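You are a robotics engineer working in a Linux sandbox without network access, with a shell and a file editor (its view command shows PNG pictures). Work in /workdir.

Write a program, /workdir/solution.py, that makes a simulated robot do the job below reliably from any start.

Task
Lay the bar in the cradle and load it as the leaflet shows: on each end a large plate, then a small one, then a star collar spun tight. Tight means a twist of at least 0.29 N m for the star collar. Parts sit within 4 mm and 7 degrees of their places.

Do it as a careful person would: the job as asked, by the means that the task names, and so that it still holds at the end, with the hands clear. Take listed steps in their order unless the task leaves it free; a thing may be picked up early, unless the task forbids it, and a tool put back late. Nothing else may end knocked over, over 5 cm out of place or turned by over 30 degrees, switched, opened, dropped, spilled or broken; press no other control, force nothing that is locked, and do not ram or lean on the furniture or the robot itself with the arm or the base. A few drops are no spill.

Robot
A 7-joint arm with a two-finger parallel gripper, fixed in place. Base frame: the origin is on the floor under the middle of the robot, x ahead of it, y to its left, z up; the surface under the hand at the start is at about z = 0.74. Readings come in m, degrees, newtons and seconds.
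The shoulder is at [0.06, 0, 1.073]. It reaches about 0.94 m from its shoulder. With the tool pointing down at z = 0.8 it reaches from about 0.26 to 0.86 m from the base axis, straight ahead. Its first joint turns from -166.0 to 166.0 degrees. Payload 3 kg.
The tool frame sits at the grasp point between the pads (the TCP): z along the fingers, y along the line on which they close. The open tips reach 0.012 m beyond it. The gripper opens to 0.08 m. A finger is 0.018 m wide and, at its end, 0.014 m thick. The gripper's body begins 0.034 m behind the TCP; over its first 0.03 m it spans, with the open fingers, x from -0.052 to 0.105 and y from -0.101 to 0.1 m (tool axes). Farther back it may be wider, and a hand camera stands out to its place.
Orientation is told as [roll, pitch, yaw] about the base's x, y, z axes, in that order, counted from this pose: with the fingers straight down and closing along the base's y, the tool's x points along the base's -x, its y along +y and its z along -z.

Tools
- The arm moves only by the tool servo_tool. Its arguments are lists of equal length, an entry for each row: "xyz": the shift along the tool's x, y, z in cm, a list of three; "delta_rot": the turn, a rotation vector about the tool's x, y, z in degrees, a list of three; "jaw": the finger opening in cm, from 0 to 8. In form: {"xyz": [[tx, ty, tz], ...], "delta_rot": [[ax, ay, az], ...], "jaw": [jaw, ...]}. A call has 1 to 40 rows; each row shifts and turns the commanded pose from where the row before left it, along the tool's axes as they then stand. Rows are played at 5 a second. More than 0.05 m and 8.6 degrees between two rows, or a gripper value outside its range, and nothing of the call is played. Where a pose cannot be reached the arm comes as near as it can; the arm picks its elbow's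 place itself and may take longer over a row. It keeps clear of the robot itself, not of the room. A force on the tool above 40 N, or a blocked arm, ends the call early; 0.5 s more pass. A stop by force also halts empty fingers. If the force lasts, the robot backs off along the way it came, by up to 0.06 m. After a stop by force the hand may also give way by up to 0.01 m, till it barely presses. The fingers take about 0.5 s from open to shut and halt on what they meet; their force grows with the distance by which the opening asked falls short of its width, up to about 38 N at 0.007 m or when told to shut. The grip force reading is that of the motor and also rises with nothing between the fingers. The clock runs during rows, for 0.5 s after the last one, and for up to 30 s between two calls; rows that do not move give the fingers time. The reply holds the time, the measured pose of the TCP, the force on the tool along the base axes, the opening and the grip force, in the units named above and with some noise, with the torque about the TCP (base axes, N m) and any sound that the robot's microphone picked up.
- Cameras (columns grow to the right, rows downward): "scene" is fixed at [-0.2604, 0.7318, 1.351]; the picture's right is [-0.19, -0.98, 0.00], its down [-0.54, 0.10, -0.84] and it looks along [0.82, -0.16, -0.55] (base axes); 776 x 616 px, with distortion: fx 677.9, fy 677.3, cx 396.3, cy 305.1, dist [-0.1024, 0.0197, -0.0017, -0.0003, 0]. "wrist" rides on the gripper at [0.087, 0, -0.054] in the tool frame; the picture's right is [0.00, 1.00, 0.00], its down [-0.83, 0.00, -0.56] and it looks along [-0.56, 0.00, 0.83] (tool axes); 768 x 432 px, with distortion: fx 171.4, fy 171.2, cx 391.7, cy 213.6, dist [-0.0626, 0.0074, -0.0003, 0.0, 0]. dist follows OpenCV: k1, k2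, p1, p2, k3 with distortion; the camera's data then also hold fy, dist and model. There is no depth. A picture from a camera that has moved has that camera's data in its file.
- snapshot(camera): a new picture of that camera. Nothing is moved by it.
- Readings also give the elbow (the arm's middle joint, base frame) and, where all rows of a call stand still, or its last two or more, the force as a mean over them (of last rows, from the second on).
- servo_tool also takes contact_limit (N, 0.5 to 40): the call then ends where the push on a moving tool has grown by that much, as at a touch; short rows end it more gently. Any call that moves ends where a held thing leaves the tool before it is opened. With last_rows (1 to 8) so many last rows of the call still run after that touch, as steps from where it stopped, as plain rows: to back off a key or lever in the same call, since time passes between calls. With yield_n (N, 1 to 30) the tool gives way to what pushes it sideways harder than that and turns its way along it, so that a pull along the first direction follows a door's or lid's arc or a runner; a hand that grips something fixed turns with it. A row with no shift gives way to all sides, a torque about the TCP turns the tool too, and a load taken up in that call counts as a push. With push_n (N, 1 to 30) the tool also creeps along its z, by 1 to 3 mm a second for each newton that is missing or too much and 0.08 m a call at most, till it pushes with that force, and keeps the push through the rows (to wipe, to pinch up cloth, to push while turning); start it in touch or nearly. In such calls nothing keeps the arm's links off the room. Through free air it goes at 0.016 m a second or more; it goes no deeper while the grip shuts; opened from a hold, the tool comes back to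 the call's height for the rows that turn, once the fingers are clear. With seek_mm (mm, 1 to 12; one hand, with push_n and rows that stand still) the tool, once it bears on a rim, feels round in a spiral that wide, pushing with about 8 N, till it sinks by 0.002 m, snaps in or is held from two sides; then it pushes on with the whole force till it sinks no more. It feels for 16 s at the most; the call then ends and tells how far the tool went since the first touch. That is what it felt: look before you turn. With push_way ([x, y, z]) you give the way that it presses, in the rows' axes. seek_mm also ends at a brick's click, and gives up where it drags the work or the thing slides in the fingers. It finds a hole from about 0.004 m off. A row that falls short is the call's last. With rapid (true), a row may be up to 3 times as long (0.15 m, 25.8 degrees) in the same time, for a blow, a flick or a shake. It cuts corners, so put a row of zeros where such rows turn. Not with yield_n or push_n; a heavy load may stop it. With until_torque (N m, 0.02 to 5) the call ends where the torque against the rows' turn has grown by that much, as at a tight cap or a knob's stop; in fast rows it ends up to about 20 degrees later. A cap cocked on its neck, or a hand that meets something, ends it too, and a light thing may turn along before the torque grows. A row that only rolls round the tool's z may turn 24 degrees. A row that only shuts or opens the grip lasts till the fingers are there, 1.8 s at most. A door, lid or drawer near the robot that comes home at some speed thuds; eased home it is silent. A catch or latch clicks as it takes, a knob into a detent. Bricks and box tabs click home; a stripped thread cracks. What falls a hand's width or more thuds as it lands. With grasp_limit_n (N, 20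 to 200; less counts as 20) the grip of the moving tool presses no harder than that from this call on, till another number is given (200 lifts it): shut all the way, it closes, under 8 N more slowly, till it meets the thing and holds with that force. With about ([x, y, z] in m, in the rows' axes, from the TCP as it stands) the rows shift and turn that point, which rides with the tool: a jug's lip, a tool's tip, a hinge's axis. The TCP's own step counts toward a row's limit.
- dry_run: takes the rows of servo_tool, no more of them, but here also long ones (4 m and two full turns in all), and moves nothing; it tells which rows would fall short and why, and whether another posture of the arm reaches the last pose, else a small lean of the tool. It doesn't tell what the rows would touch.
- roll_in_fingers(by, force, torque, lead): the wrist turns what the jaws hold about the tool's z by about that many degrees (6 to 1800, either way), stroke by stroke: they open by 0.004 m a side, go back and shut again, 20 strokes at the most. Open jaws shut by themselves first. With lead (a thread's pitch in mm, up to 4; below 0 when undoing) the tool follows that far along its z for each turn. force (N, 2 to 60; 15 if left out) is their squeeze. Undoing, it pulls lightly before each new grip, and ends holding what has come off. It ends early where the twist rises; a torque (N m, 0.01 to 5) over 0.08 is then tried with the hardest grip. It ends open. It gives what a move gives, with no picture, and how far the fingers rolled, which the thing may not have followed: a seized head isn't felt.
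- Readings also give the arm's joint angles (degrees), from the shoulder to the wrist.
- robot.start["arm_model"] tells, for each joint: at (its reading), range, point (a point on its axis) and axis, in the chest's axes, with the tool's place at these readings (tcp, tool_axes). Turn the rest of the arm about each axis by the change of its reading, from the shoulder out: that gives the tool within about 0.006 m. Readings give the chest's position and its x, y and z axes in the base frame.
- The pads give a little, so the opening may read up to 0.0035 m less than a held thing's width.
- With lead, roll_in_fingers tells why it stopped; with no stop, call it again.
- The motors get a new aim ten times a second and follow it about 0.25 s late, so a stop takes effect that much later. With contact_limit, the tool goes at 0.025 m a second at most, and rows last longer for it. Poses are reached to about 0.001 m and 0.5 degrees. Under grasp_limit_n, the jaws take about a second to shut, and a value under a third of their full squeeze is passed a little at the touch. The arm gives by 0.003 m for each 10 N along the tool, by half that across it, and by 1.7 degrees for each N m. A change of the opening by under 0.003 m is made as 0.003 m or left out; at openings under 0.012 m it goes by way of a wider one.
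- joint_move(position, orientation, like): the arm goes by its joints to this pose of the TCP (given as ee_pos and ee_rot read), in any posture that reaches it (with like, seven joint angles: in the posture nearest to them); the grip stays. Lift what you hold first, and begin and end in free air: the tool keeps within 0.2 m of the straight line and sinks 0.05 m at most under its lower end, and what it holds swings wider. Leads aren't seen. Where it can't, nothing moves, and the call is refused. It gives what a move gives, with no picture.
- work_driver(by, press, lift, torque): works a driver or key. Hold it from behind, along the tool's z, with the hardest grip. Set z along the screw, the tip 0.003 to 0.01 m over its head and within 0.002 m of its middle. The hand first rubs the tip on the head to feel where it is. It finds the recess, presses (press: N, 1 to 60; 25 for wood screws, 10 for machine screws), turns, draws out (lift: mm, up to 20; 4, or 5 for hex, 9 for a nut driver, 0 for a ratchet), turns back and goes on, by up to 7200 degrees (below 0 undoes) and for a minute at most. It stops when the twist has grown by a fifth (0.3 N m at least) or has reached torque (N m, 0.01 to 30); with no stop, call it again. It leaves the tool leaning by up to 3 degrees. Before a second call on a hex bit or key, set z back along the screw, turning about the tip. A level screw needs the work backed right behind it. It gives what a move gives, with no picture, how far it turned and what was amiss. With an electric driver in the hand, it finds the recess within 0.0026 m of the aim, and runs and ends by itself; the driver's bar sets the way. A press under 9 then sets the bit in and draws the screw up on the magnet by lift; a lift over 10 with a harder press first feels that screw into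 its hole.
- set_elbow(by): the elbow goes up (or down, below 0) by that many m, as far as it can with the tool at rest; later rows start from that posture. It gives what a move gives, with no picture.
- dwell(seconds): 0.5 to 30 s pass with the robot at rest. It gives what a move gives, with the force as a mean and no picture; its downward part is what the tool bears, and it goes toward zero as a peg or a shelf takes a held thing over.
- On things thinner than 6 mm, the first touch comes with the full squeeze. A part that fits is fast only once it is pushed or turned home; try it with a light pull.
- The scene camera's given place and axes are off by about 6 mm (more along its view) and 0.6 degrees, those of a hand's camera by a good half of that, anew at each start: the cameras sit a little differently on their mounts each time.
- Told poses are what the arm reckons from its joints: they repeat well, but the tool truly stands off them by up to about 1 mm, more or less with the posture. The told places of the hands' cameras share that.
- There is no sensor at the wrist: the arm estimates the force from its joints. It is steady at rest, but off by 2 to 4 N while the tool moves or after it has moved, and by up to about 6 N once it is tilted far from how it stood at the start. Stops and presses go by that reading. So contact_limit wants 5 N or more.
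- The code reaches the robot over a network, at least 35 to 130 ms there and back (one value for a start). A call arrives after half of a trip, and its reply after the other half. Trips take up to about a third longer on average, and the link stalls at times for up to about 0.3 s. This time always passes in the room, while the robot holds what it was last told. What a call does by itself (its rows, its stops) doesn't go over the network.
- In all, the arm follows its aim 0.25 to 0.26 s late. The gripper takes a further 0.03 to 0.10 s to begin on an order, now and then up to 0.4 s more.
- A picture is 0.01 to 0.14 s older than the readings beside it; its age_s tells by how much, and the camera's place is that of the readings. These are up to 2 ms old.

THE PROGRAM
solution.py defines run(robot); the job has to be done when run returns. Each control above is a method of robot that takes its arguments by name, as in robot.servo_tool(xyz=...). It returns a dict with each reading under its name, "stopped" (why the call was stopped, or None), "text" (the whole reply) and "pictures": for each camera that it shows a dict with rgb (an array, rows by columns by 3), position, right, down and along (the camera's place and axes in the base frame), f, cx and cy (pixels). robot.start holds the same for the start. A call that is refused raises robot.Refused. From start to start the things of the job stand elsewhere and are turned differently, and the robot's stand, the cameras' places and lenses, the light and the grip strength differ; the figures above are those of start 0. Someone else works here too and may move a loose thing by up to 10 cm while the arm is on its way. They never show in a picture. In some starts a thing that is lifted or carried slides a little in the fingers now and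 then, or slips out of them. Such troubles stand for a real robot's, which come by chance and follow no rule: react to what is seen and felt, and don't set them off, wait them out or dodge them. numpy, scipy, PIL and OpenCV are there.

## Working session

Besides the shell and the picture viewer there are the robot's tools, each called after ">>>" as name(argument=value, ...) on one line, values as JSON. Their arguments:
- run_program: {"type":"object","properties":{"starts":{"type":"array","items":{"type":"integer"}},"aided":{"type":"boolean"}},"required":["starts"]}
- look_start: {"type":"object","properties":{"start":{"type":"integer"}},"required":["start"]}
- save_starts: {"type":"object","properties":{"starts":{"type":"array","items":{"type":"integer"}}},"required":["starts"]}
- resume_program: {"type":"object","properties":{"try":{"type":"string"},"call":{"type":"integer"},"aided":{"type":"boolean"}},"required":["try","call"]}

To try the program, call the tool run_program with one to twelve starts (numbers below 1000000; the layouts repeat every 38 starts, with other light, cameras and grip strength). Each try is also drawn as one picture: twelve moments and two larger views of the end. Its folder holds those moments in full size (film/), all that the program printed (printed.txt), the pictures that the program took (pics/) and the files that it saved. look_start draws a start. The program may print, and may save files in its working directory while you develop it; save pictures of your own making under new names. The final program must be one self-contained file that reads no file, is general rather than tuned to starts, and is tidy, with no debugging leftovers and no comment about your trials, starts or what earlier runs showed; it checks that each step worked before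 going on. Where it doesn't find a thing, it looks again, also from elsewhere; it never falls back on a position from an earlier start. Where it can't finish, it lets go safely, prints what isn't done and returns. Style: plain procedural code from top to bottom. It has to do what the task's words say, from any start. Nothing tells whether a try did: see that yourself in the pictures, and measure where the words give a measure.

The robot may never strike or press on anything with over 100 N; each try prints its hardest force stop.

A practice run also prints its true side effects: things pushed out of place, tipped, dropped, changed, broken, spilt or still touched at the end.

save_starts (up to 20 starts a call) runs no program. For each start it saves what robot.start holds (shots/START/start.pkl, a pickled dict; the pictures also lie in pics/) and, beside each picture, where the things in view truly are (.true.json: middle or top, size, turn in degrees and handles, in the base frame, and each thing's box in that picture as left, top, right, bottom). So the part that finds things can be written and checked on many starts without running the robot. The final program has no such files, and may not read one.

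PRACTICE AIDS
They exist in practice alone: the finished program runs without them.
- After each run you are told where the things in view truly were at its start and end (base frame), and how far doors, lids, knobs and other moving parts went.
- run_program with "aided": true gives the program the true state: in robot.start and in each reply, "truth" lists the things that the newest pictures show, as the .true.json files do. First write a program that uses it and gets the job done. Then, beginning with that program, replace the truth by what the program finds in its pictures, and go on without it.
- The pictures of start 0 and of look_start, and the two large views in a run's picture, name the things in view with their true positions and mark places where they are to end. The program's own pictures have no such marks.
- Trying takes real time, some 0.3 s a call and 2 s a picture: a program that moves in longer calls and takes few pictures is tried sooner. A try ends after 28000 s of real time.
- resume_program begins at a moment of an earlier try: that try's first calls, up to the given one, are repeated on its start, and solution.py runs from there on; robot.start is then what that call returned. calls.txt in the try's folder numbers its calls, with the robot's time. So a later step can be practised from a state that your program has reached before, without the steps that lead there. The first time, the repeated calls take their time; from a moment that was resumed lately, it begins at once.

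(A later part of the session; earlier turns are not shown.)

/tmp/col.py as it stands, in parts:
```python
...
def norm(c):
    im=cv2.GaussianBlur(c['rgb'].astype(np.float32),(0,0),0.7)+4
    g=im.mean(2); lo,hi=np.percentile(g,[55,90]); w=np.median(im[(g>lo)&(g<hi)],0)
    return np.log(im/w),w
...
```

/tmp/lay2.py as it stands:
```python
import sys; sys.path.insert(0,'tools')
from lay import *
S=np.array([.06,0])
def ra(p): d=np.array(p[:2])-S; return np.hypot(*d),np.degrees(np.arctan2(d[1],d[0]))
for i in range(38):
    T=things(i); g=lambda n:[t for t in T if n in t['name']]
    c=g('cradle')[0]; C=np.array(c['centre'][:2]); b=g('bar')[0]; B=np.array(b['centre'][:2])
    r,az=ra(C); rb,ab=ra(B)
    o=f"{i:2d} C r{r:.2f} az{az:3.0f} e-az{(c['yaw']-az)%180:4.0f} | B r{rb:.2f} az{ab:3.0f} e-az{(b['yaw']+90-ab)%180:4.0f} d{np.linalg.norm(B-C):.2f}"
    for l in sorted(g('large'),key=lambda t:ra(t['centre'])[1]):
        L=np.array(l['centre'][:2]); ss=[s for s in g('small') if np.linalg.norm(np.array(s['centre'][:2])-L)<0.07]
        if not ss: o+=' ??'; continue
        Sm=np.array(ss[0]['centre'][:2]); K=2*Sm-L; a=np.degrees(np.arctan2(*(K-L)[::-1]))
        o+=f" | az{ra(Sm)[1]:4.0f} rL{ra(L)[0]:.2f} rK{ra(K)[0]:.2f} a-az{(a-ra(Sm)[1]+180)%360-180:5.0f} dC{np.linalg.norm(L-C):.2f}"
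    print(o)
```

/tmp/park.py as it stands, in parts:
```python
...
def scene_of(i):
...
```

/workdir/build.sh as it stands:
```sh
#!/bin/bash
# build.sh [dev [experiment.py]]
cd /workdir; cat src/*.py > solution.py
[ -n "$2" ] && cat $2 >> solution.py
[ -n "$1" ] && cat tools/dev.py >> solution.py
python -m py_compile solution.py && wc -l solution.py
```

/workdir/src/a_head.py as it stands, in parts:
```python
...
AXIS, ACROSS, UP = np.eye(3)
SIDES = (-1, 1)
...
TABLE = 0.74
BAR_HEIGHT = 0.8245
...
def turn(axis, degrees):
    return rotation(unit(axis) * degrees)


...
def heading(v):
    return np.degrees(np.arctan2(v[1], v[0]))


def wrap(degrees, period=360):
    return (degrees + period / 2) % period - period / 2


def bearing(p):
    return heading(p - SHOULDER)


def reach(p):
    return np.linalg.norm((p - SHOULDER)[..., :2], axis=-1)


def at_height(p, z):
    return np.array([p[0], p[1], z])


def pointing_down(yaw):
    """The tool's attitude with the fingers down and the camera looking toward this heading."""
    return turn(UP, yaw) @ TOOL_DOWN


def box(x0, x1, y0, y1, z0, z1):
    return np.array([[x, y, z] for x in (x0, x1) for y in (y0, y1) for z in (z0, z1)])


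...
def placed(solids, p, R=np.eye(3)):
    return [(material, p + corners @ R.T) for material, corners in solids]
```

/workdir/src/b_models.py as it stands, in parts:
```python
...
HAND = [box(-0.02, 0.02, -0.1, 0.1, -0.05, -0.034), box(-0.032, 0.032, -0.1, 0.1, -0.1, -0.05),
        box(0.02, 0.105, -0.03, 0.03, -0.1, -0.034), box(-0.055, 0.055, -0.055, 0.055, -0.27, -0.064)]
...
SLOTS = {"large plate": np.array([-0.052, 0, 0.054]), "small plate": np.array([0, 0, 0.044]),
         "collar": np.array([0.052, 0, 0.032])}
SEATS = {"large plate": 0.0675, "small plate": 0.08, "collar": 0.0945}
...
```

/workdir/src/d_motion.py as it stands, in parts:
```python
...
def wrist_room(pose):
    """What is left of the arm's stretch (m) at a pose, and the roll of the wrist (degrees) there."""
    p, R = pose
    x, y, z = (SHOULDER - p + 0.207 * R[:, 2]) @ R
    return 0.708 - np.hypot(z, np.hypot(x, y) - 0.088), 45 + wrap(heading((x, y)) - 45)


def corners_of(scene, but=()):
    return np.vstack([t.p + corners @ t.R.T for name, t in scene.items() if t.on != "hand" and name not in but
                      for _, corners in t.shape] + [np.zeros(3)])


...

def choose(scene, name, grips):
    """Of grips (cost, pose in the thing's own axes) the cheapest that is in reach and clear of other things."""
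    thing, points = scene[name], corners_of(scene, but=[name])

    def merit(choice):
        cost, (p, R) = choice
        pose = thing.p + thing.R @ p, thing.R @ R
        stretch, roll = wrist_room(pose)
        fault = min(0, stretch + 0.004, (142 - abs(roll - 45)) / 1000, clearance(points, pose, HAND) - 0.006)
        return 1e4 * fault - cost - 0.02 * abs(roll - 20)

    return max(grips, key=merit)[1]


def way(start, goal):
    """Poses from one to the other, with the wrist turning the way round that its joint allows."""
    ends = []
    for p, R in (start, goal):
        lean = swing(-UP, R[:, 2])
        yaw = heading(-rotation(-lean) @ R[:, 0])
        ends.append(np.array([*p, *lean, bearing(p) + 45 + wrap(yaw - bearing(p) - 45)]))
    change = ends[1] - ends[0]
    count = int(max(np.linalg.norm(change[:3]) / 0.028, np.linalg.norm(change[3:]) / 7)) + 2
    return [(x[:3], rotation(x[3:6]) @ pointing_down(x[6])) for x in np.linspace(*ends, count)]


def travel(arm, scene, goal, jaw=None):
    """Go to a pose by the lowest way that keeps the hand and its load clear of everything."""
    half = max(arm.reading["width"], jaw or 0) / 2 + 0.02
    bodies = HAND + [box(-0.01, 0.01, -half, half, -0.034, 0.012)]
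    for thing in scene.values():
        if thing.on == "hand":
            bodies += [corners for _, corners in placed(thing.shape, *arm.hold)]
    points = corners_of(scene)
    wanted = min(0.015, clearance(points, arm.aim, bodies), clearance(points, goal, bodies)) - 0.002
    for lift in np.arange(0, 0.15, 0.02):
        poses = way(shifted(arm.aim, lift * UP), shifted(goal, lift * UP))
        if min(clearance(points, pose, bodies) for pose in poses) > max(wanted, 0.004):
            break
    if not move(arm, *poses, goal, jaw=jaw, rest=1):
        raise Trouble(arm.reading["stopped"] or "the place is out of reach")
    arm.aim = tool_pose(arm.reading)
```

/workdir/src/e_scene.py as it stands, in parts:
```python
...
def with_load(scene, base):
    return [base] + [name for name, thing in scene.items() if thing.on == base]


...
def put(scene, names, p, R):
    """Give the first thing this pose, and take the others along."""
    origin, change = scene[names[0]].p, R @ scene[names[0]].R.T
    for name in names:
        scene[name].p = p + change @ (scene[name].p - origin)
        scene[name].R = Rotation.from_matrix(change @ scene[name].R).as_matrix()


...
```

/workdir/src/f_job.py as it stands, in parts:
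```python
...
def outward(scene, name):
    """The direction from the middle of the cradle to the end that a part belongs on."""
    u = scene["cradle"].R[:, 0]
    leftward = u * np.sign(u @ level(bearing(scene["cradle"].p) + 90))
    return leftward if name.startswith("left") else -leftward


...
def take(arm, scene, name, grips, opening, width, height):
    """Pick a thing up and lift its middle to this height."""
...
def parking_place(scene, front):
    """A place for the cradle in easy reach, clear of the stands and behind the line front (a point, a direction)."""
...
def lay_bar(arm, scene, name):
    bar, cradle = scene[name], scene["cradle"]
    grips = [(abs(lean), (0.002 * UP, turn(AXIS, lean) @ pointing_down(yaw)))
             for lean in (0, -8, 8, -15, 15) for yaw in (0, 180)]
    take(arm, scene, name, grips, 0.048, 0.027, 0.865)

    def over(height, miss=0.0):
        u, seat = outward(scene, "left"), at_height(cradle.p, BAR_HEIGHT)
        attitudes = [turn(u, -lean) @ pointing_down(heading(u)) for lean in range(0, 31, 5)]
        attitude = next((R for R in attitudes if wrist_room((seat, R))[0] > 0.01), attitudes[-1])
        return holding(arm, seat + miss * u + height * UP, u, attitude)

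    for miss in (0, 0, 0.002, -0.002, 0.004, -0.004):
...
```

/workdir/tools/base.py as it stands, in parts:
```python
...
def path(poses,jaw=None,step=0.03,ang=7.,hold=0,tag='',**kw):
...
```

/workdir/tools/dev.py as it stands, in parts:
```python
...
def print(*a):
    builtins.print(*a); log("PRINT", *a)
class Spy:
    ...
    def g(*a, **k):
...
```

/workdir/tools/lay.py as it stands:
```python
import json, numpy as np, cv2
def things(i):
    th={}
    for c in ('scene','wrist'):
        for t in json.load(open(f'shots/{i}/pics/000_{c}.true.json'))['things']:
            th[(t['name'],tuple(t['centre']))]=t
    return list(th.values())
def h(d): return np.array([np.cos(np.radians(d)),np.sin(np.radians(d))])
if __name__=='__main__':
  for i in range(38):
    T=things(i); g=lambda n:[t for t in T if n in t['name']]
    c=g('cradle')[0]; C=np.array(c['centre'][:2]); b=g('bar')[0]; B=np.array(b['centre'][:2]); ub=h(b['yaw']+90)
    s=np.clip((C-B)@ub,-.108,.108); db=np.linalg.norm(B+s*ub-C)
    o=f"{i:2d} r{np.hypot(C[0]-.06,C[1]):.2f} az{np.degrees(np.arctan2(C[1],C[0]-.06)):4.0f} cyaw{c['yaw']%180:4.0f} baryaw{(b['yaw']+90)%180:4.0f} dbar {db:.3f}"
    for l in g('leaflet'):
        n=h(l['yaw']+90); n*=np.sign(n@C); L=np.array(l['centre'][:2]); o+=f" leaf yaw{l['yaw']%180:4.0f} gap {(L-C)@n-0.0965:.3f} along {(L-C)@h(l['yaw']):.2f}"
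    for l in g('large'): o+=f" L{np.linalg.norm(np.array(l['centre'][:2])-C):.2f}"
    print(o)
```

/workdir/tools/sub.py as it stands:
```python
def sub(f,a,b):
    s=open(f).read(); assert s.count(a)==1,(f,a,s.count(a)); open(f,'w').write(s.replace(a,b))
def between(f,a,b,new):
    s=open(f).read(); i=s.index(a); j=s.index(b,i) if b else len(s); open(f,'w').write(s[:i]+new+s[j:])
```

```bash
cd /workdir && cat tools/dev.py tools/exp_batch.py tools/fits.py tools/sub.py tools/lg.sh; cat /tmp/park.py | head -40; ls runs | tail -30; ls
```

```text
# ======================= dev only =======================
import pickle, traceback, builtins, time as _time, base64
np.set_printoptions(precision=4, suppress=True, linewidth=200)
D = {"truth": None, "calls": 0, "pics": 2, "fits": []}
def log(*a):
    with open("log.txt", "a") as f: builtins.print(*a, file=f)
def print(*a):
    builtins.print(*a); log("PRINT", *a)
class Spy:
    def __init__(s, r): s.r = r; s.start = r.start; s.Refused = r.Refused
    def __getattr__(s, k):
        def call(**kw):
            r = getattr(s.r, k)(**kw); D["calls"] += 1
            if "truth" in r and k == "snapshot": D["truth"] = r["truth"]
            if k == "snapshot":
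                r["pictures"][kw["camera"]]["call"] = D["calls"]; log("  [%d] snap %s" % (D["calls"], kw["camera"])); return r
            extra = [l for l in r["text"].split("\n") if not l.startswith(("t:", "ee_", "force:", "wrist_t", "width", "grip_f", "joint", "elbow", "chest", "pictures", "stopped in", "stops so", "mean f"))]
            log("  [%d] %s n%d j%.1f t%.0f p" % (D["calls"], k[:5], len(kw.get("xyz", [])), kw.get("jaw", [0])[0], r["t"]), r["ee_pos"], r["ee_rot"], "F", r["force"], "w", r["width"], r["grip_force"], "q", np.round(r["joint angles"]).astype(int).tolist(), ("STOP " + r["stopped"][:150]) if r["stopped"] else "", " | ".join(extra)[:300])
            return r
        return call
def truth_of(name, p):
    key = {"large plate": "large", "small plate": "small"}.get(name.split(" ", 1)[-1], name.split(" ")[-1])
    T = D["truth"]; T = (T["things"] if isinstance(T, dict) else T) or []
    T = [t for t in T if key in t["name"]]
    return min(T, key=lambda t: np.linalg.norm((t["centre"] - p)[:2])) if T else None
def err(name, thing):
    t = truth_of(name, thing.p)
    if not t: return "%s at %s yaw %.1f" % (name, thing.p, heading(thing.R[:, 0]))
    d = (thing.p - t["centre"]) * 1e3; flat = name.endswith(("cradle", "stand")); u = unit(thing.R[:, 0] * [1, 1, 0] + 1e-9)
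    return "%s err ax %.1f lat %.1f z %.1f yaw %.1f tilt %s" % (name, d @ u, d @ np.cross(UP, u), 0 if flat else d[2], wrap(heading(u) - t["yaw"] - (0 if flat else 90), 180), t["tilt"])
_fit = fit
def fit(*a, **k):
    r = _fit(*a, **k); D["share"] = r[0]; D.setdefault("shares", []).append(r[0]); return r
_measure = measure
def measure(views, scene, names, freedom, **k):
    before = pickle.dumps(scene); p0 = scene[names[0]].p
    D["shares"] = []
    ok = _measure(views, scene, names, freedom, **k)
    D["fits"].append(dict(calls=[v["picture"].get("call") for v in views], shift=D["arm"].shift, fingers=[v["fingers"] for v in views], before=before, after=pickle.dumps(scene), names=names, freedom=freedom, k=k, truth=D["truth"], share=D["share"]))
    log("MEASURE#%d" % (len(D["fits"]) - 1), ok, "/".join("%.2f" % s for s in D["shares"]), "moved %.1f" % (1e3 * np.linalg.norm(scene[names[0]].p - p0)), "; ".join(err(n, scene[n]) for n in names[:2]))
    return ok
def traced(f):
    def g(*a, **k):
        if a and hasattr(a[0], "robot"): D["arm"] = a[0]
        log(">>", f.__name__, *[x for x in a if isinstance(x, (str, int, float))], "call", D["calls"])
        if f.__name__ in CHECKPOINTS and len(a) > 1:
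            pickle.dump(({k: v for k, v in vars(a[0]).items() if k not in ("robot", "reading")}, a[1:]), open("state_%d.pkl" % D["calls"], "wb"))
        r = f(*a, **k)
        if f.__name__ == "survey":
            for n, t in r.items(): log("   ", err(n, t))
        elif f.__name__ in ("find", "search"): log("<<", f.__name__, [(round(x[0], 2), x[1].round(3).tolist(), round(heading(x[2][:, 0]))) for x in r])
        elif isinstance(r, (float, int, bool, str)): log("<<", f.__name__, r)
        return r
    return g
CHECKPOINTS = ("square_cradle", "lay_bar", "load_plate", "start_collar", "spin_collar", "recover", "attempt")
for _n in CHECKPOINTS + ("survey", "take", "start_on_bar", "distance_out", "stroke_collar", "wring_collar", "look_round", "find", "search", "stand_up", "find_again"):
    if _n in globals(): globals()[_n] = traced(globals()[_n])
_run = run
def run(robot):
    t0 = _time.time()
    try: (globals().get("experiment") or _run)(Spy(robot))
    except Exception: print(traceback.format_exc()[-700:])
    finally:
        pickle.dump(D["fits"], open("fits.pkl", "wb")); print("calls", D["calls"], "real %.0f" % (_time.time() - t0))


def experiment(robot):
    arm = SimpleNamespace(robot=robot, reading=robot.start, aim=tool_pose(robot.start), jaw=0.08,
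                          shift=np.zeros(3), hold=None)
    scene = survey(arm)
    arm.front = scene["bar"].p, scene["bar"].R[:, 0]
    try:
        square_cradle(arm, scene)
        lay_bar(arm, scene, "bar")
        for kind in ("large plate", "small plate"):
            for side in ("right", "left"):
                load_plate(arm, scene, f"{side} {kind}")
        for side in ("right", "left"):
            start_collar(arm, scene, f"{side} collar")
            spin_collar(arm, scene, f"{side} collar")
        move(arm, (at_height(arm.aim[0], 1.0), arm.aim[1]))
        print("DONE")
    except Trouble as t:
        print("TROUBLE", t)
        p = arm.aim[0]
        pickle.dump(({k: v for k, v in vars(arm).items() if k not in ("robot", "reading")}, (scene,)), open("state_%d.pkl" % D["calls"], "wb"))
        if arm.reading["width"] < 0.004 or "on" in str(t):
            move(arm, (at_height(p, 0.93), arm.aim[1]), jaw=0.08 if arm.reading["width"] < 0.004 else None)
            look(arm)
            for t in scene.values():
                if t.on == "hand": t.on = None
            look_round(arm, scene, p)
import sys,glob,pickle,os; sys.path.insert(0,'tools')
exec(open('tools/vis.py').read())
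for f in ('d_motion','e_scene','f_job'): exec(open(f'src/{f}.py').read())
if os.path.exists('src/g_run.py'): exec(open('src/g_run.py').read())
_C={}
def picfile(run,call):
    if run not in _C:
        snaps=[int(l.split()[0]) for l in open(f'runs/{run}/calls.txt') if 'snapshot' in l]
        fs=sorted(f for f in glob.glob(f'runs/{run}/pics/*.png') if not os.path.basename(f).startswith('000'))
        _C[run]=dict(zip(snaps,fs))
    return _C[run][call]
def fits(run): return pickle.load(open(f'runs/{run}/fits.pkl','rb'))
def ortho(sc):
    for t in sc.values(): t.R=Rotation.from_matrix(t.R).as_matrix()
    return sc
def views_of(run,f):
    V=[]
    for c,fg in zip(f['calls'],f['fingers']):
        v=make_view(load(picfile(run,c)),f['shift']); v['fingers']=fg; V.append(v)
    return V
def show_fit(run,f,scene=None,size=600):
    sc=scene or ortho(pickle.loads(f['after'])); v=views_of(run,f)[0]
    own=[s for n in f['names'] for s in placed(sc[n].shape,sc[n].p,sc[n].R)]; oth=[s for n in sc if n not in f['names'] for s in placed(sc[n].shape,sc[n].p,sc[n].R)]
    im,p=draw(v,own,others=oth,sc=5); return crop(im,p,size)
def tru(f,name,p):
    key={"large plate":"large","small plate":"small"}.get(name.split(" ",1)[-1],name.split(" ")[-1])
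    T=f['truth']; T=(T['things'] if isinstance(T,dict) else T) or []; T=[t for t in T if key in t['name']]
    return min(T,key=lambda t:np.linalg.norm((t['centre']-p)[:2])) if T else None
def sub(f,a,b):
    s=open(f).read(); assert s.count(a)==1,(f,a,s.count(a)); open(f,'w').write(s.replace(a,b))
def between(f,a,b,new):
    s=open(f).read(); i=s.index(a); j=s.index(b,i) if b else len(s); open(f,'w').write(s[:i]+new+s[j:])
#!/bin/bash
# lg.sh run from to  -> compact log lines between calls
awk -v a=$2 -v b=$3 '{ if (match($0,/^  \[[0-9]+\]/)) n=substr($0,4,RLENGTH-4)+0; if (n>=a && n<=b) print }' runs/$1/log.txt | grep -v "snap wrist\|>> search\|>> find" | sed 's/servo //; s/np.float64//g; s/, /,/g; s/ tilt [0-9]*//g; s/stopped in //; s/(the readings.*//; s/; the commanded.*//' | cut -c1-${4:-170}
import sys; sys.path.insert(0,'tools')
from lay import *
import glob
for f in sorted(glob.glob('src/*.py')): exec(open(f).read())
def scene_of(i):
    T=things(i); g=lambda n:[t for t in T if n in t['name']]
    c=g('cradle')[0]; b=g('bar')[0]; sc={}
    sc['cradle']=SimpleNamespace(shape=CRADLE,p=at_height(c['centre'],TABLE),R=turn(UP,c['yaw']),on=None)
    sc['bar']=SimpleNamespace(shape=BAR,p=np.array(b['centre']),R=turn(UP,b['yaw']+90),on=None)
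    for side,l in zip(('right','left'),sorted(g('large'),key=lambda t:bearing(np.array(t['centre'])))):
        L=np.array(l['centre']); s=min(g('small'),key=lambda s:np.linalg.norm(np.array(s['centre'])-L)); Sm=np.array(s['centre'])
        R=turn(UP,heading(Sm-L)); p=at_height(Sm,TABLE)
        sc[f"{side} stand"] = SimpleNamespace(shape=STAND, p=p, R=R, on=None)
        for kind, shape in (("large plate", LARGE), ("small plate", SMALL), ("collar", COLLAR)):
            sc[f"{side} {kind}"] = SimpleNamespace(shape=shape, p=p + R @ SLOTS[kind], R=R, on=f"{side} stand")
    return sc
if __name__=='__main__':
  for i in range(38):
    sc=scene_of(i); front=sc['bar'].p,sc['bar'].R[:,0]; c=sc['cradle']; r0=reach(c.p)
    c.R=turn(UP,bearing(c.p)+94); c.p=parking_place(sc,front); sc['bar'].p=at_height(c.p,BAR_HEIGHT)
    out=[]
    for name,sg in (('right collar',1),('left collar',-1)):
        out.append(max(a for a in range(0,60) if wrist_room(at_collar(sc,name,0.11,sg*a))[0]>0.005))
    print(i,'%.2f -> %.2f'%(r0,reach(c.p)),'skew %.0f'%wrap(heading(c.R[:,0])-bearing(c.p)-90,180),out,[round(np.linalg.norm((sc[s+' large plate'].p-c.p)[:2]),2) for s in ('right','left')])
032_start16
032_start17
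032_start18
032_start2
032_start23
032_start3
032_start37
032_start4
032_start5
033_start2
033_start23
033_start3
034_start1
034_start11
034_start17
034_start20
034_start3
034_start30
034_start4
034_start5
034_start6
034_start7
034_start8
034_start9
035_start12
035_start13
035_start14
035_start15
035_start19
035_start21
__pycache__
build.sh
exp.py
out
pics
runs
shots
solution.py
src
start0
tools
```

```bash
cd /workdir && ls runs/035_start13* runs/035_start12*; tail -20 runs/035_start13*/log.txt | cut -c1-260; echo; tail -20 runs/035_start12*/log.txt | cut -c1-260; cat tools/exp_drop.py; cat tools/wr.py tools/sw.py
```

```text
runs/035_start12:
calls.txt
film
film.png
fits.pkl
log.txt
pics
printed.txt
samples.pkl
solution.py
state_107.pkl
state_126.pkl
state_15.pkl
state_31.pkl
state_50.pkl
state_6.pkl
state_69.pkl
state_88.pkl

runs/035_start13:
calls.txt
film
film.png
fits.pkl
log.txt
pics
printed.txt
solution.py
state_24.pkl
state_6.pkl
  [17] snap wrist
MEASURE#2 True 0.89 moved 0.2 cradle err ax -0.2 lat 0.2 z 0.0 yaw 0.2 tilt 0
  [18] servo n3 j8.0 t36 p [0.4397, 0.583, 0.8634] [-0.2, -0.1, 104.2] F [1.8, 0.4, 1.2] w 0.0799 0.1 q [62, 40, -6, 92, 5, 48, -50]  
  [19] servo n2 j8.0 t37 p [0.4397, 0.5832, 0.8625] [-0.2, -0.1, 104.2] F [2.0, -0.8, 1.9] w 0.0799 0.1 q [62, 40, -6, 92, 5, 48, -50]  
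  [20] servo n4 j8.0 t39 p [0.4399, 0.5827, 0.8283] [0.3, 0.2, 104.2] F [1.8, 0.9, 0.6] w 0.0799 0.0 q [62, 44, -6, 91, 6, 46, -51]  
  [21] servo n22 j8.0 t44 p [0.4393, 0.5845, 0.8352] [0.4, 0.1, 58.9] F [-1.8, -1.4, 16.3] w 0.0797 0.1 q [68, 44, -14, 91, 13, 47, -10]  
  [22] servo n1 j8.0 t45 p [0.4399, 0.5827, 0.8275] [0.2, 0.5, 62.5] F [1.9, 0.4, 0.7] w 0.0799 0.2 q [68, 44, -13, 91, 12, 47, -13]  
  [23] servo n4 j8.0 t46 p [0.4402, 0.5835, 0.8952] [0.2, 0.5, 62.7] F [1.9, 1.1, 1.5] w 0.0799 0.1 q [69, 38, -15, 90, 12, 53, -13]  
  [24] snap wrist
MEASURE#3 True 0.91 moved 1.6 cradle err ax 0.4 lat -0.2 z 0.0 yaw 0.4 tilt 0
>> lay_bar bar call 24
>> take bar 0.048 0.027 0.865 call 24
  [25] servo n14 j4.8 t50 p [0.3217, 0.5253, 0.8961] [0.3, 0.1, 137.0] F [2.8, -0.9, 1.7] w 0.0481 0.0 q [66, 20, -2, 119, 1, 41, -74]  
  [26] snap wrist
MEASURE#4 True 0.62 moved 1.5 bar err ax -0.4 lat 0.0 z 0.0 yaw -0.2 tilt 90
  [27] servo n5 j4.8 t55 p [0.3236, 0.525, 0.8037] [0.3, 0.1, 137.0] F [1.2, 0.5, 2.2] w 0.0481 0.0 q [64, 31, -1, 118, 1, 31, -74]  
  [28] servo n2 j4.8 t56 p [0.3231, 0.5241, 0.8036] [-0.2, 0.0, 137.0] F [1.9, 1.4, 1.2] w 0.0481 0.0 q [64, 31, -1, 119, 1, 30, -74]  
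  [29] servo n5 j4.8 t57 p [0.3233, 0.5258, 0.8006] [-1.3, -0.1, 136.8] F [2.3, -0.7, 3.9] w 0.0481 0.0 q [66, 32, -2, 119, 2, 28, -75] STOP stopped in row 2: the force on the tool changed by as much as was asked; the commanded pose now lies on the row's line,
PRINT TROUBLE the fingers met something on their way to the bar
PRINT calls 29 real 72

  [120] snap wrist
  [121] servo n11 j8.0 t228 p [0.6026, 0.362, 1.0] [-0.3, -0.2, 74.6] F [-0.7, 1.4, 0.1] w 0.0796 0.0 q [40, 22, -7, 100, 3, 58, -43]  
  [122] snap wrist
PRINT right collar 7 of 26 z 0.771 tilt 180 dist 0.070
  [123] servo n18 j8.0 t232 p [0.8063, 0.2749, 0.9097] [-0.1, 0.3, -24.6] F [-0.5, 0.7, 1.3] w 0.0796 0.1 q [30, 63, -21, 45, 20, 74, 39]  
  [124] snap wrist
  [125] servo n16 j8.0 t236 p [0.806, 0.2751, 0.9098] [-0.2, 0.2, 65.1] F [-0.5, 0.4, 0.5] w 0.0796 0.1 q [24, 61, -8, 47, 7, 72, -47]  
  [126] snap wrist
>> start_collar left collar call 126
>> take left collar 0.07 0.05 0.8245 call 126
  [127] servo n29 j7.0 t242 p [0.2466, 0.7234, 0.8955] [-0.2, -15.1, 127.9] F [-1.1, 1.8, 2.3] w 0.0696 0.0 q [63, 43, 13, 85, 5, 44, -59]  
  [128] snap wrist
MEASURE#16 True 0.74 moved 2.2 left stand err ax -0.2 lat -1.7 z 0.0 yaw 0.1 tilt 0; left collar err ax -0.3 lat -1.6 z 0.0 yaw 59.1 tilt 90
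MEASURE#17 True 0.66 moved 0.3 left collar err ax -0.3 lat -1.3 z -0.0 yaw 59.0 tilt 90
  [129] servo n4 j7.0 t247 p [0.2487, 0.7255, 0.8166] [0.4, -14.7, 127.8] F [-1.9, 1.9, 3.9] w 0.0696 0.1 q [63, 52, 13, 82, 4, 39, -60]  
  [130] servo n2 j7.0 t248 p [0.2491, 0.7259, 0.8156] [0.4, -14.2, 127.7] F [-1.3, -0.8, 6.5] w 0.0696 0.1 q [64, 52, 13, 82, 3, 39, -59]  
  [131] servo n6 j7.0 t249 p [0.2506, 0.727, 0.8134] [0.0, -12.7, 127.7] F [-1.8, 3.0, -0.2] w 0.0696 0.1 q [65, 52, 12, 81, 2, 40, -58] STOP stopped in row 3: the force on the tool changed by as much as was asked; the commanded pose now lies on the row's line
PRINT left collar TROUBLE the fingers met something on their way to the left collar
  [132] servo n4 j8.0 t251 p [0.2521, 0.7259, 0.9298] [0.3, -13.2, 127.6] F [-1.2, 2.3, 0.5] w 0.0796 0.1 q [63, 42, 14, 82, 2, 50, -56]  
PRINT calls 132 real 275


class Dropped(Exception): pass
def experiment(robot):
    global start_on_bar, line_up
    arm = SimpleNamespace(robot=robot, reading=robot.start, aim=tool_pose(robot.start), jaw=0.08,
                          shift=np.zeros(3), hold=None)
    scene = survey(arm)
    rng = np.random.default_rng(int(1e4 * abs(arm.aim[0][1])))
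    arm.front = scene["bar"].p, scene["bar"].R[:, 0]
    square_cradle(arm, scene)
    real = line_up
    def dropping(arm, scene, name, goal, freedom):
        poses = way(arm.aim, goal())
        k = int(rng.integers(0, len(poses)))
        (p, R), rows, jaws = arm.aim, [], []
        for i, (g, A) in enumerate(poses[:k + 3]):
            rows.append(((100 * R.T @ (g - p)).round(2).tolist(), Rotation.from_matrix(R.T @ A).as_rotvec(degrees=True).round(2).tolist()))
            p, R = g, A
            jaws.append(0 if i < k else 100 * (arm.reading["width"] + 0.012))
        rows += [([0, 0, 0], [0, 0, 0])] * 2; jaws += [100 * (arm.reading["width"] + 0.012)] * 2
        arm.reading = robot.servo_tool(xyz=[r[0] for r in rows], delta_rot=[r[1] for r in rows], jaw=jaws)
        arm.aim = tool_pose(arm.reading); arm.jaw = jaws[-1] / 100
        raise Dropped("%d of %d" % (k, len(poses)))
    samples = []
    def record(name, how):
        thing = scene[name]; last = arm.aim[0]
        move(arm, (at_height(last, 0.93), arm.aim[1]), jaw=0.08)
        thing.p, thing.on = -UP, None
        before = pickle.dumps(scene)
        far = look_round(arm, scene, last)
        key = {"large plate": "large", "small plate": "small"}.get(name.split(" ", 1)[-1], name.split(" ")[-1])
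        T = D["truth"]; T = T["things"] if isinstance(T, dict) else T
        T = [t for t in T if key in t["name"] and min(np.linalg.norm(t["centre"] - o.p) for n, o in scene.items() if o.shape is thing.shape) > 0.01]
        if not T:
            print(name, how, "not seen"); return None
        t = T[0]; c = np.array(t["centre"])
        print(name, how, "z %.3f tilt %s dist %.3f" % (c[2], t["tilt"], np.linalg.norm((c - last)[:2])))
        close = []
        if reach(c) < 0.8 and c[2] > 0.7:
            for yaw in (-45, 45):
                travel(arm, scene, (at_height(c, 0.91), pointing_down(bearing(c) + yaw)))
                close.append(look(arm))
        pack = lambda V: dict(calls=[v["picture"]["call"] for v in V], fingers=[v["fingers"] for v in V], shift=arm.shift)
        samples.append(dict(name=name, last=last, scene=before, far=pack(far), close=pack(close), true=t, front=arm.front))
        pickle.dump(samples, open("samples.pkl", "wb"))
        thing.p, thing.R = c, turn(UP, t["yaw"] + 90) @ turn(ACROSS, t["tilt"] - 90)
        return t
    try:
        lay_bar(arm, scene, "bar")
        line_up = dropping
        for kind in ("large plate", "small plate", "collar"):
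            for side in ("right", "left"):
                name = f"{side} {kind}"
                try: (start_collar if kind == "collar" else load_plate)(arm, scene, name)
                except Dropped as d: record(name, d)
                except Trouble as t:
                    print(name, "TROUBLE", t); move(arm, (at_height(arm.aim[0], 0.93), arm.aim[1]), jaw=0.08)
                    if scene[name].on == "hand": scene[name].on = None
    except Trouble as t:
        print("TROUBLE", t)
import re,sys,glob,numpy as np
for r in sorted(glob.glob('runs/'+sys.argv[1]+'*')):
    L=open(r+'/log.txt').read().split('\n'); n=0
    for i,l in enumerate(L):
        if l.startswith('>> spin_collar'): n=0
        if l.startswith('>> stroke_collar'): n+=1
        if l.startswith('>> wring'):
            rows=[]
            for m in L[i+1:]:
                if m.startswith('<< wring') or m.startswith('PRINT'): break
                g=re.search(r'j([\d.]+) t\d+ p \[(.*?)\] \[.*?\] F \[(.*?)\] w ([\d.]+) ([\d.]+)',m)
                if g: rows.append((float(g[1]),np.array(eval(g[2])),np.array(eval(g[3])),float(g[4]),float(g[5])))
            ks=[j for j,x in enumerate(rows) if x[0]==0]
            if not ks: continue
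            k=ks[0]; a=np.radians(float(l.split()[4])); F0=rows[k-1][2][2]; z0=rows[k-1][1][2]
            S=[rows[j] for j in ks[:-1] or ks]
            print(r[-7:].strip('_'),l.split()[2][0],'n%d a%s G%.0f'%(n,l.split()[4][:3],S[0][4]),'F',' '.join('%.0f'%(x[2][2]-F0) for x in S),'| w',' '.join('%.0f'%(x[3]*1e4-600) for x in S[::2]),'| dz %.1f %.1f'%((S[0][1][2]-z0)*1e3,(S[-1][1][2]-z0)*1e3))
import re,sys,glob
for r in sorted(glob.glob('runs/'+sys.argv[1]+'*')):
    out=''; on=False; prev=1
    for l in open(r+'/log.txt'):
        if l.startswith('>> spin'): out+='\n   '+l.split()[2][0]
        if l.startswith('>> stroke'): on=True; out+=' ['
        elif l.startswith('>>'): on=False
        if l.startswith('<< wring'): out+=' W%.0f'%float(l.split()[2])
        g=re.search(r'j([\d.]+) t.* w ([\d.]+) ',l)
        if g and on:
            if float(g[1])==0:
                out+=(' ' if prev else '>')+'%.0f'%(float(g[2])*1e4-400)
            prev=float(g[1])
    print(r[-7:],re.sub(r'\[((?: \d+>\d+){3})(?: \d+>\d+){6,}',r'[\1 ..',out))
```

```bash
cd /workdir && cat runs/035_start12/printed.txt | head -20; ls runs/035_start12/pics | tail -3; ls runs/035_start13/pics | tail -3; ls runs/035_start13/film; python - <<'E'
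import cv2,glob
a=cv2.imread(sorted(glob.glob('runs/035_start12/pics/*.png'))[-1]); b=cv2.imread(sorted(glob.glob('runs/035_start13/pics/*.png'))[-1])
import numpy as np
cv2.imwrite('out/a.png',np.vstack([cv2.resize(a[60:340,150:620],None,fx=2,fy=2),cv2.resize(b[60:340,150:620],None,fx=2,fy=2)]))
E
```

```text
right large plate 6 of 7 z 0.786 tilt 90 dist 0.038
left large plate 1 of 7 z 0.794 tilt 90 dist 0.071
right small plate 7 of 9 z 0.777 tilt 90 dist 0.052
left small plate 2 of 8 z 0.785 tilt 90 dist 0.077
right collar 7 of 26 z 0.771 tilt 180 dist 0.070
left collar TROUBLE the fingers met something on their way to the left collar
calls 132 real 275
154_wrist.png
156_wrist.json
156_wrist.png
030_wrist.png
033_wrist.json
033_wrist.png
00_0s.png
01_6s.png
02_12s.png
03_12s.png
04_23s.png
05_31s.png
06_36s.png
07_44s.png
08_50s.png
09_50s.png
10_56s.png
11_57s.png
```

View /workdir/out/a.png

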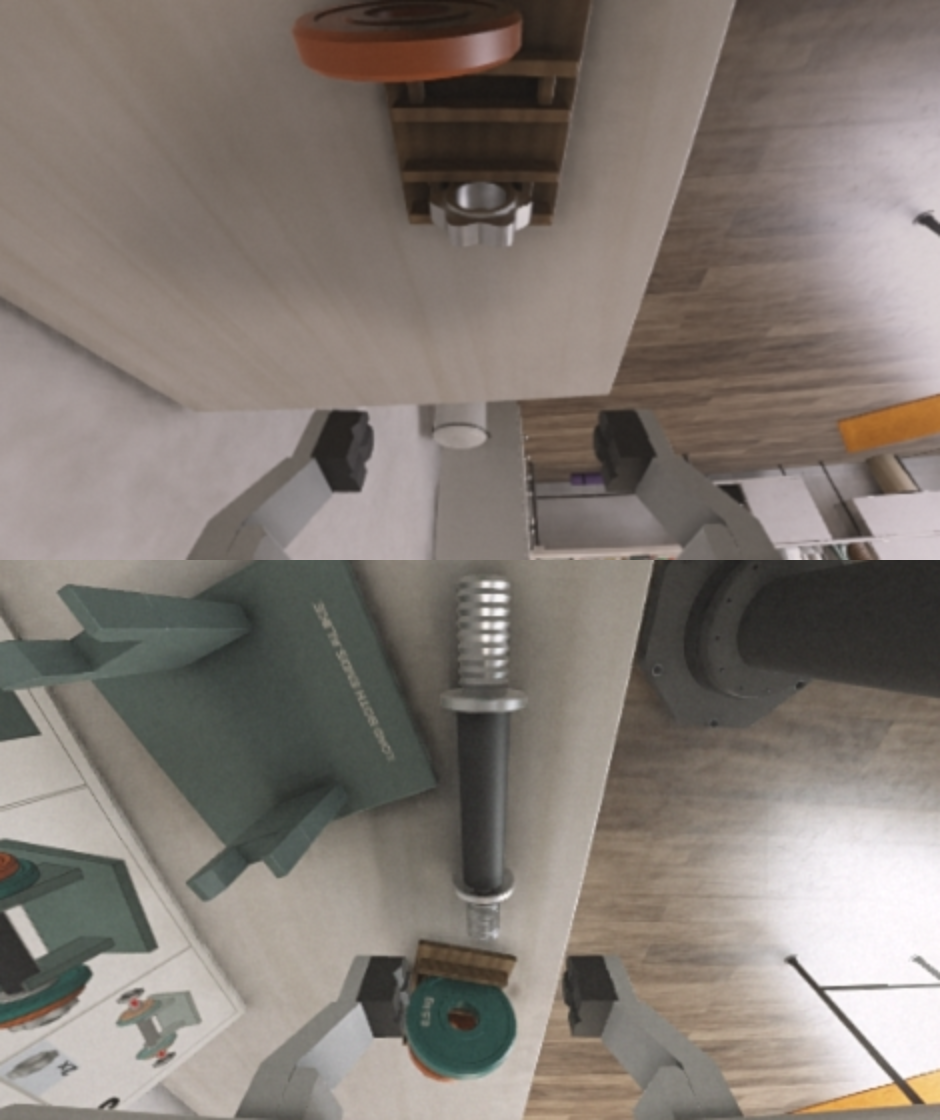

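```bash
cd /workdir && cp /tmp/park.py tools/park.py; cp /tmp/lay2.py tools/lay2.py 2>/dev/null; cat > /tmp/c1.py <<'E'
import sys; sys.path.insert(0,'tools')
from park import *
def dense(scene,but):
    out=[]
    for n,t in scene.items():
        if n in but: continue
        for _,c in t.shape:
            if len(c)<=12:
                i,j=np.triu_indices(len(c),1); c=np.vstack([c[i]+(c[j]-c[i])*f for f in np.linspace(0,1,7)])
            out.append(t.p+c@t.R.T)
    return np.vstack(out)
def signed(points,pose,bodies):
    p,R=pose; local=(points-p)@R; g=[]
    for b in bodies:
        d=np.maximum(b.min(0)-local,local-b.max(0)); g.append((np.linalg.norm(np.maximum(d,0),axis=1)+np.minimum(d.max(1),0)).min())
    return min(g+[(p[2]+b@R[2]).min()-TABLE for b in bodies])
for i in range(38):
    sc=scene_of(i); c=sc['cradle']; b=sc['bar']
    err=wrap(bearing(c.p)+96-heading(c.R[:,0]),180)
    if not -14<err<8: c.R=turn(UP,err)@c.R
    pts=dense(sc,['bar']); row=[]
    for lean in (0,8,15,20,25,28):
        best=-1
        for s in (-1,1):
            for yaw in (0,180):
                R=turn(AXIS,s*lean)@pointing_down(yaw); pose=b.p+b.R@(-0.002*R[:,2]),b.R@R
                st,roll=wrist_room(pose)
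                if st>-0.004 and abs(roll-45)<142: best=max(best,signed(pts,pose,HAND))
        row.append(round(best*1e3))
    print(i,'turn %.0f'%err,'dist %.3f'%abs((b.p-c.p)@b.R[:,1]),'along %.3f'%((b.p-c.p)@b.R[:,0]),'r %.2f'%reach(c.p),row)
E
python /tmp/c1.py
```

```text
0 turn -54 dist 0.139 along 0.002 r 0.78 [4, 12, 20, 22, 12, 7]
1 turn 16 dist 0.157 along 0.003 r 0.69 [26, 34, 31, 22, 12, 7]
2 turn -58 dist 0.149 along -0.103 r 0.68 [29, 33, 31, 22, 12, 7]
3 turn -68 dist 0.177 along 0.098 r 0.66 [49, 44, 31, 22, 12, 7]
4 turn -6 dist 0.163 along -0.092 r 0.74 [29, 36, 31, 22, 12, 7]
5 turn -26 dist 0.165 along -0.075 r 0.76 [33, 40, 31, 22, 12, 7]
6 turn 83 dist 0.168 along 0.013 r 0.68 [37, 44, 31, 22, 12, 7]
7 turn -49 dist 0.177 along 0.075 r 0.78 [50, 44, 31, 22, 12, 7]
8 turn -88 dist 0.125 along -0.057 r 0.73 [-2, 4, 10, 16, 12, 7]
9 turn 78 dist 0.160 along 0.003 r 0.72 [11, 19, 28, 22, 12, 7]
10 turn 89 dist 0.157 along 0.056 r 0.82 [48, 44, 31, 22, 12, 7]
11 turn -66 dist 0.130 along 0.021 r 0.71 [17, 23, 27, 22, 12, 7]
12 turn 69 dist 0.146 along -0.055 r 0.75 [22, 28, 31, 22, 12, 7]
13 turn -63 dist 0.121 along -0.047 r 0.70 [-16, -8, -2, 3, 8, 7]
14 turn 24 dist 0.154 along 0.065 r 0.71 [48, 44, 31, 22, 12, 7]
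15 turn 15 dist 0.139 along -0.132 r 0.66 [49, 44, 31, 22, 12, 7]
16 turn -51 dist 0.143 along 0.077 r 0.71 [40, 44, 31, 22, 12, 7]
17 turn 6 dist 0.183 along -0.034 r 0.77 [48, 44, 31, 22, 12, 7]
18 turn 25 dist 0.175 along -0.043 r 0.79 [26, 32, 31, 22, 12, 7]
19 turn -62 dist 0.120 along 0.108 r 0.77 [32, 39, 31, 22, 12, 7]
20 turn -81 dist 0.182 along 0.064 r 0.72 [29, 34, 31, 22, 12, 7]
21 turn 5 dist 0.134 along -0.027 r 0.65 [14, 20, 27, 22, 12, 7]
22 turn -68 dist 0.141 along -0.011 r 0.60 [19, 27, 31, 22, 12, 7]
23 turn 75 dist 0.130 along -0.117 r 0.57 [32, 37, 31, 22, 12, 7]
24 turn -63 dist 0.151 along -0.135 r 0.73 [56, 44, 31, 22, 12, 7]
25 turn -2 dist 0.148 along 0.107 r 0.76 [49, 44, 31, 22, 12, 7]
26 turn -34 dist 0.142 along -0.026 r 0.63 [0, 6, 13, 18, 12, 7]
27 turn 14 dist 0.146 along -0.026 r 0.65 [6, 12, 19, 22, 12, 7]
28 turn -45 dist 0.162 along 0.000 r 0.74 [22, 30, 31, 22, 12, 7]
29 turn -39 dist 0.143 along -0.090 r 0.63 [16, 19, 25, 22, 12, 7]
30 turn -81 dist 0.141 along 0.047 r 0.76 [38, 42, 31, 22, 12, 7]
31 turn 4 dist 0.150 along -0.167 r 0.69 [58, 44, 31, 22, 12, 7]
32 turn -13 dist 0.159 along -0.015 r 0.66 [14, 20, 27, 22, 12, 7]
33 turn 41 dist 0.167 along 0.173 r 0.72 [58, 44, 31, 22, 12, 7]
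34 turn -73 dist 0.133 along -0.000 r 0.74 [5, 11, 19, 22, 12, 7]
35 turn 2 dist 0.076 along -0.212 r 0.70 [58, 44, 31, 22, 12, 7]
36 turn -42 dist 0.163 along 0.098 r 0.69 [49, 44, 31, 22, 12, 7]
37 turn 18 dist 0.137 along 0.020 r 0.66 [22, 27, 31, 22, 12, 7]
```

```bash
cd /workdir && cat > /tmp/e.py <<'E'
exec(open('tools/sub.py').read())
between('src/d_motion.py','def corners_of','def way(','''def fingers(opening):
    return [box(-0.009, 0.009, s * opening / 2, s * (opening / 2 + 0.014), -0.034, 0.012) for s in SIDES]


def obstacles(scene, but=()):
    """Points on and between the corners of the things that are not in the hand."""
    solids = [corners for name, t in scene.items() if t.on != "hand" and name not in but
              for _, corners in placed(t.shape, t.p, t.R)]
    points = np.vstack([np.zeros(3)] + [c + part * (np.roll(c, k, 0) - c) for c in solids
                                        for k in (1, 2, len(c) // 2) for part in np.arange(0, 1, 0.15)])
    return points[np.unique(np.round(points / 0.005), axis=0, return_index=True)[1]]


def clearance(points, pose, bodies):
    """The least gap (below 0: overlap) between the points or the table and boxes that ride with the tool."""
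    p, R = pose
    local, gaps = (points - p) @ R, []
    for body in bodies:
        beyond = np.maximum(body.min(0) - local, local - body.max(0))
        gaps += [(np.linalg.norm(beyond.clip(0), axis=1) + beyond.max(1).clip(None, 0)).min(),
                 (p[2] + body @ R[2]).min() - TABLE]
    return min(gaps)


def choose(scene, name, grips, opening):
    """Of grips (cost, pose in the thing's own axes) the cheapest that is in reach and clear of other things."""
    thing, points = scene[name], obstacles(scene, but=[name])
    points = points[np.linalg.norm(points - thing.p, axis=1) < 0.25]

    def merit(choice):
        cost, (p, R) = choice
        pose = thing.p + thing.R @ p, thing.R @ R
        stretch, roll = wrist_room(pose)
        fault = min(0, stretch + 0.004, (142 - abs(roll - 45)) / 1000, clearance(points, pose, HAND) - 0.006,
                    clearance(points, pose, fingers(opening)))
        return 1e4 * fault - cost - 0.02 * abs(roll - 20)

    return max(grips, key=merit)[1]


''')
sub('src/d_motion.py','points = corners_of(scene)','points = obstacles(scene)')
sub('src/d_motion.py','''    points = points[np.linalg.norm(points - thing.p, axis=1) < 0.25]
''','')
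sub('src/e_scene.py','choose(scene, name, grips)','choose(scene, name, grips, opening)')
sub('src/f_job.py','''    grips = [(abs(lean), (0.002 * UP, turn(AXIS, lean) @ pointing_down(yaw)))
             for lean in (0, -8, 8, -15, 15) for yaw in (0, 180)]
    take(arm, scene, name, grips, 0.048, 0.027, 0.865)''','''    attitudes = [(abs(lean), turn(AXIS, lean) @ pointing_down(yaw)) for lean in range(-24, 25, 4) for yaw in (0, 180)]
    grips = [(lean, (-(0.002 + 0.0002 * lean) * R[:, 2], R)) for lean, R in attitudes]
    take(arm, scene, name, grips, 0.046, 0.027, 0.865)''')
E
python /tmp/e.py; cat > /tmp/c2.py <<'E'
import sys,time; sys.path.insert(0,'tools')
from park import *
def report(sc,name,grips,op):
    t=sc[name]; p,R=choose(sc,name,grips,op); pose=t.p+t.R@p,t.R@R; pts=obstacles(sc,[name])
    c=[c for c,g in grips if g[1] is R][0]
    return '%s c%d st%.0f h%.0f f%.1f'%(name[0]+name.split()[-1][0],c,1e3*wrist_room(pose)[0],1e3*clearance(pts,pose,HAND),1e3*clearance(pts,pose,fingers(op)))
for i in range(38):
    sc=scene_of(i); c=sc['cradle']; b=sc['bar']; front=b.p,b.R[:,0]; t0=time.time()
    err=wrap(bearing(c.p)+96-heading(c.R[:,0]),180)
    if not -14<err<8: c.R=turn(UP,err)@c.R
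    attitudes = [(abs(lean), turn(AXIS, lean) @ pointing_down(yaw)) for lean in range(-24, 25, 4) for yaw in (0, 180)]
    grips = [(lean, (-(0.002 + 0.0002 * lean) * R[:, 2], R)) for lean, R in attitudes]
    out=[report(sc,'bar',grips,0.046)]
    c.p=parking_place(sc,front); b.p=at_height(c.p,BAR_HEIGHT); b.R=c.R
    for kind in SEATS:
        for side in ('right','left'):
            name=f'{side} {kind}'; t=sc[name]
            if kind=='collar':
                attitudes = [(tilt, roll, turn(AXIS, roll) @ turn(UP, yaw) @ turn(ACROSS, -tilt) @ pointing_down(0)) for tilt in (15, 20, 25) for roll in (0, -5, 5, -10, 10) for yaw in (0, 180)]
                grips = [(tilt + 4 * abs(roll), (-(0.0025 + 0.00035 * abs(roll)) * R[:, 2], R)) for tilt, roll, R in attitudes]
                out.append(report(sc,name,grips,0.07))
            else:
                grasp=t.shape[0][1].max(0)[1]-0.009
                attitudes = [(abs(lean) + 5 * abs(tilt), turn(AXIS, lean) @ turn(ACROSS, tilt) @ pointing_down(yaw)) for lean in range(-45, 46, 5) for tilt in (0, -4, 4) for yaw in (-90, 90)]
                out.append(report(sc,name,[(cost, (-grasp * R[:, 2], R)) for cost, R in attitudes],0.036))
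                if kind=='small plate':
                    st=sc[side+' stand']; ex=reach(st.p+st.R@SLOTS['collar'])-0.835
                    if ex>0.003: put(sc,with_load(sc,side+' stand'),st.p-0.95*min(0.032,0.01+1.2*ex)*st.R[:,0],st.R)
            t.p=b.p+SEATS[kind]*outward(sc,name); t.R=c.R; t.on='cradle'
    print(i,'|'.join([out[0]]+[o for o in out[1:] if not (' c0 ' in o or ' c15 ' in o and o[1]=='c')]),'%.1fs'%(time.time()-t0),len(obstacles(sc)))
E
python /tmp/c2.py
```

```text
0 bb c4 st159 h8 f10.2 2.1s 3718
1 bb c0 st249 h26 f12.0 2.0s 3723
2 bb c0 st215 h29 f12.0 1.3s 3706
3 bb c0 st281 h49 f12.0 1.3s 3739
4 bb c0 st193 h29 f12.0|lp c15 st7 h47 f13.9|lc c40 st2 h8 f1.6 1.3s 3665
5 bb c0 st177 h33 f12.0|lp c20 st2 h47 f13.8|lc c60 st2 h7 f-0.0 1.4s 3757
6 bb c0 st274 h37 f12.0 1.6s 3741
7 bb c0 st196 h50 f12.0|lc c20 st2 h8 f3.1 1.4s 3646
8 bb c12 st216 h8 f6.9 1.9s 3740
9 bb c0 st201 h11 f12.0 1.8s 3677
10 bb c0 st131 h48 f12.0 1.9s 3694
11 bb c0 st208 h17 f12.0 1.9s 3744
12 bb c0 st186 h22 f12.0 1.9s 3759
13 bb c24 st258 h10 f2.2 1.9s 3721
14 bb c0 st238 h48 f12.0 1.8s 3747
15 bb c0 st281 h49 f12.0 2.0s 3755
16 bb c0 st232 h40 f12.0|lp c5 st7 h45 f14.2|lp c10 st11 h48 f13.9|lc c60 st2 h7 f-0.0 2.1s 3708
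17 bb c0 st192 h48 f12.0|lp c45 st-4 h50 f15.2|lc c60 st-4 h7 f-0.0 1.6s 3741
18 bb c0 st122 h26 f12.0|lp c10 st7 h48 f13.9|lc c40 st0 h8 f1.6 1.8s 3749
19 bb c0 st167 h32 f12.0 1.8s 3705
20 bb c0 st252 h29 f12.0|lp c10 st-3 h48 f14.0 1.8s 3703
21 bb c0 st273 h14 f12.0 1.9s 3791
22 bb c0 st321 h19 f12.0 1.8s 3784
23 bb c0 st365 h32 f12.0 1.9s 3735
24 bb c0 st197 h56 f12.0 1.8s 3726
25 bb c0 st210 h49 f12.0 1.8s 3691
26 bb c8 st303 h6 f8.5 1.8s 3724
27 bb c0 st264 h6 f12.0 1.6s 3730
28 bb c0 st198 h22 f12.0 2.1s 3685
29 bb c0 st261 h16 f12.0 1.8s 3740
30 bb c0 st171 h38 f12.0|rp c5 st-1 h49 f14.1|rc c35 st-2 h17 f1.0 2.0s 3721
31 bb c0 st284 h58 f12.0 1.8s 3745
32 bb c0 st277 h14 f12.0 2.0s 3723
33 bb c0 st282 h58 f12.0 1.9s 3728
34 bb c4 st189 h8 f10.2 1.7s 3736
35 bb c0 st121 h58 f12.0 1.7s 3723
36 bb c0 st274 h49 f12.0 1.9s 3715
37 bb c0 st259 h22 f12.0 1.7s 3763
```

```bash
cd /workdir && ./build.sh dev tools/exp_batch.py
```

```text
1000 solution.py
```

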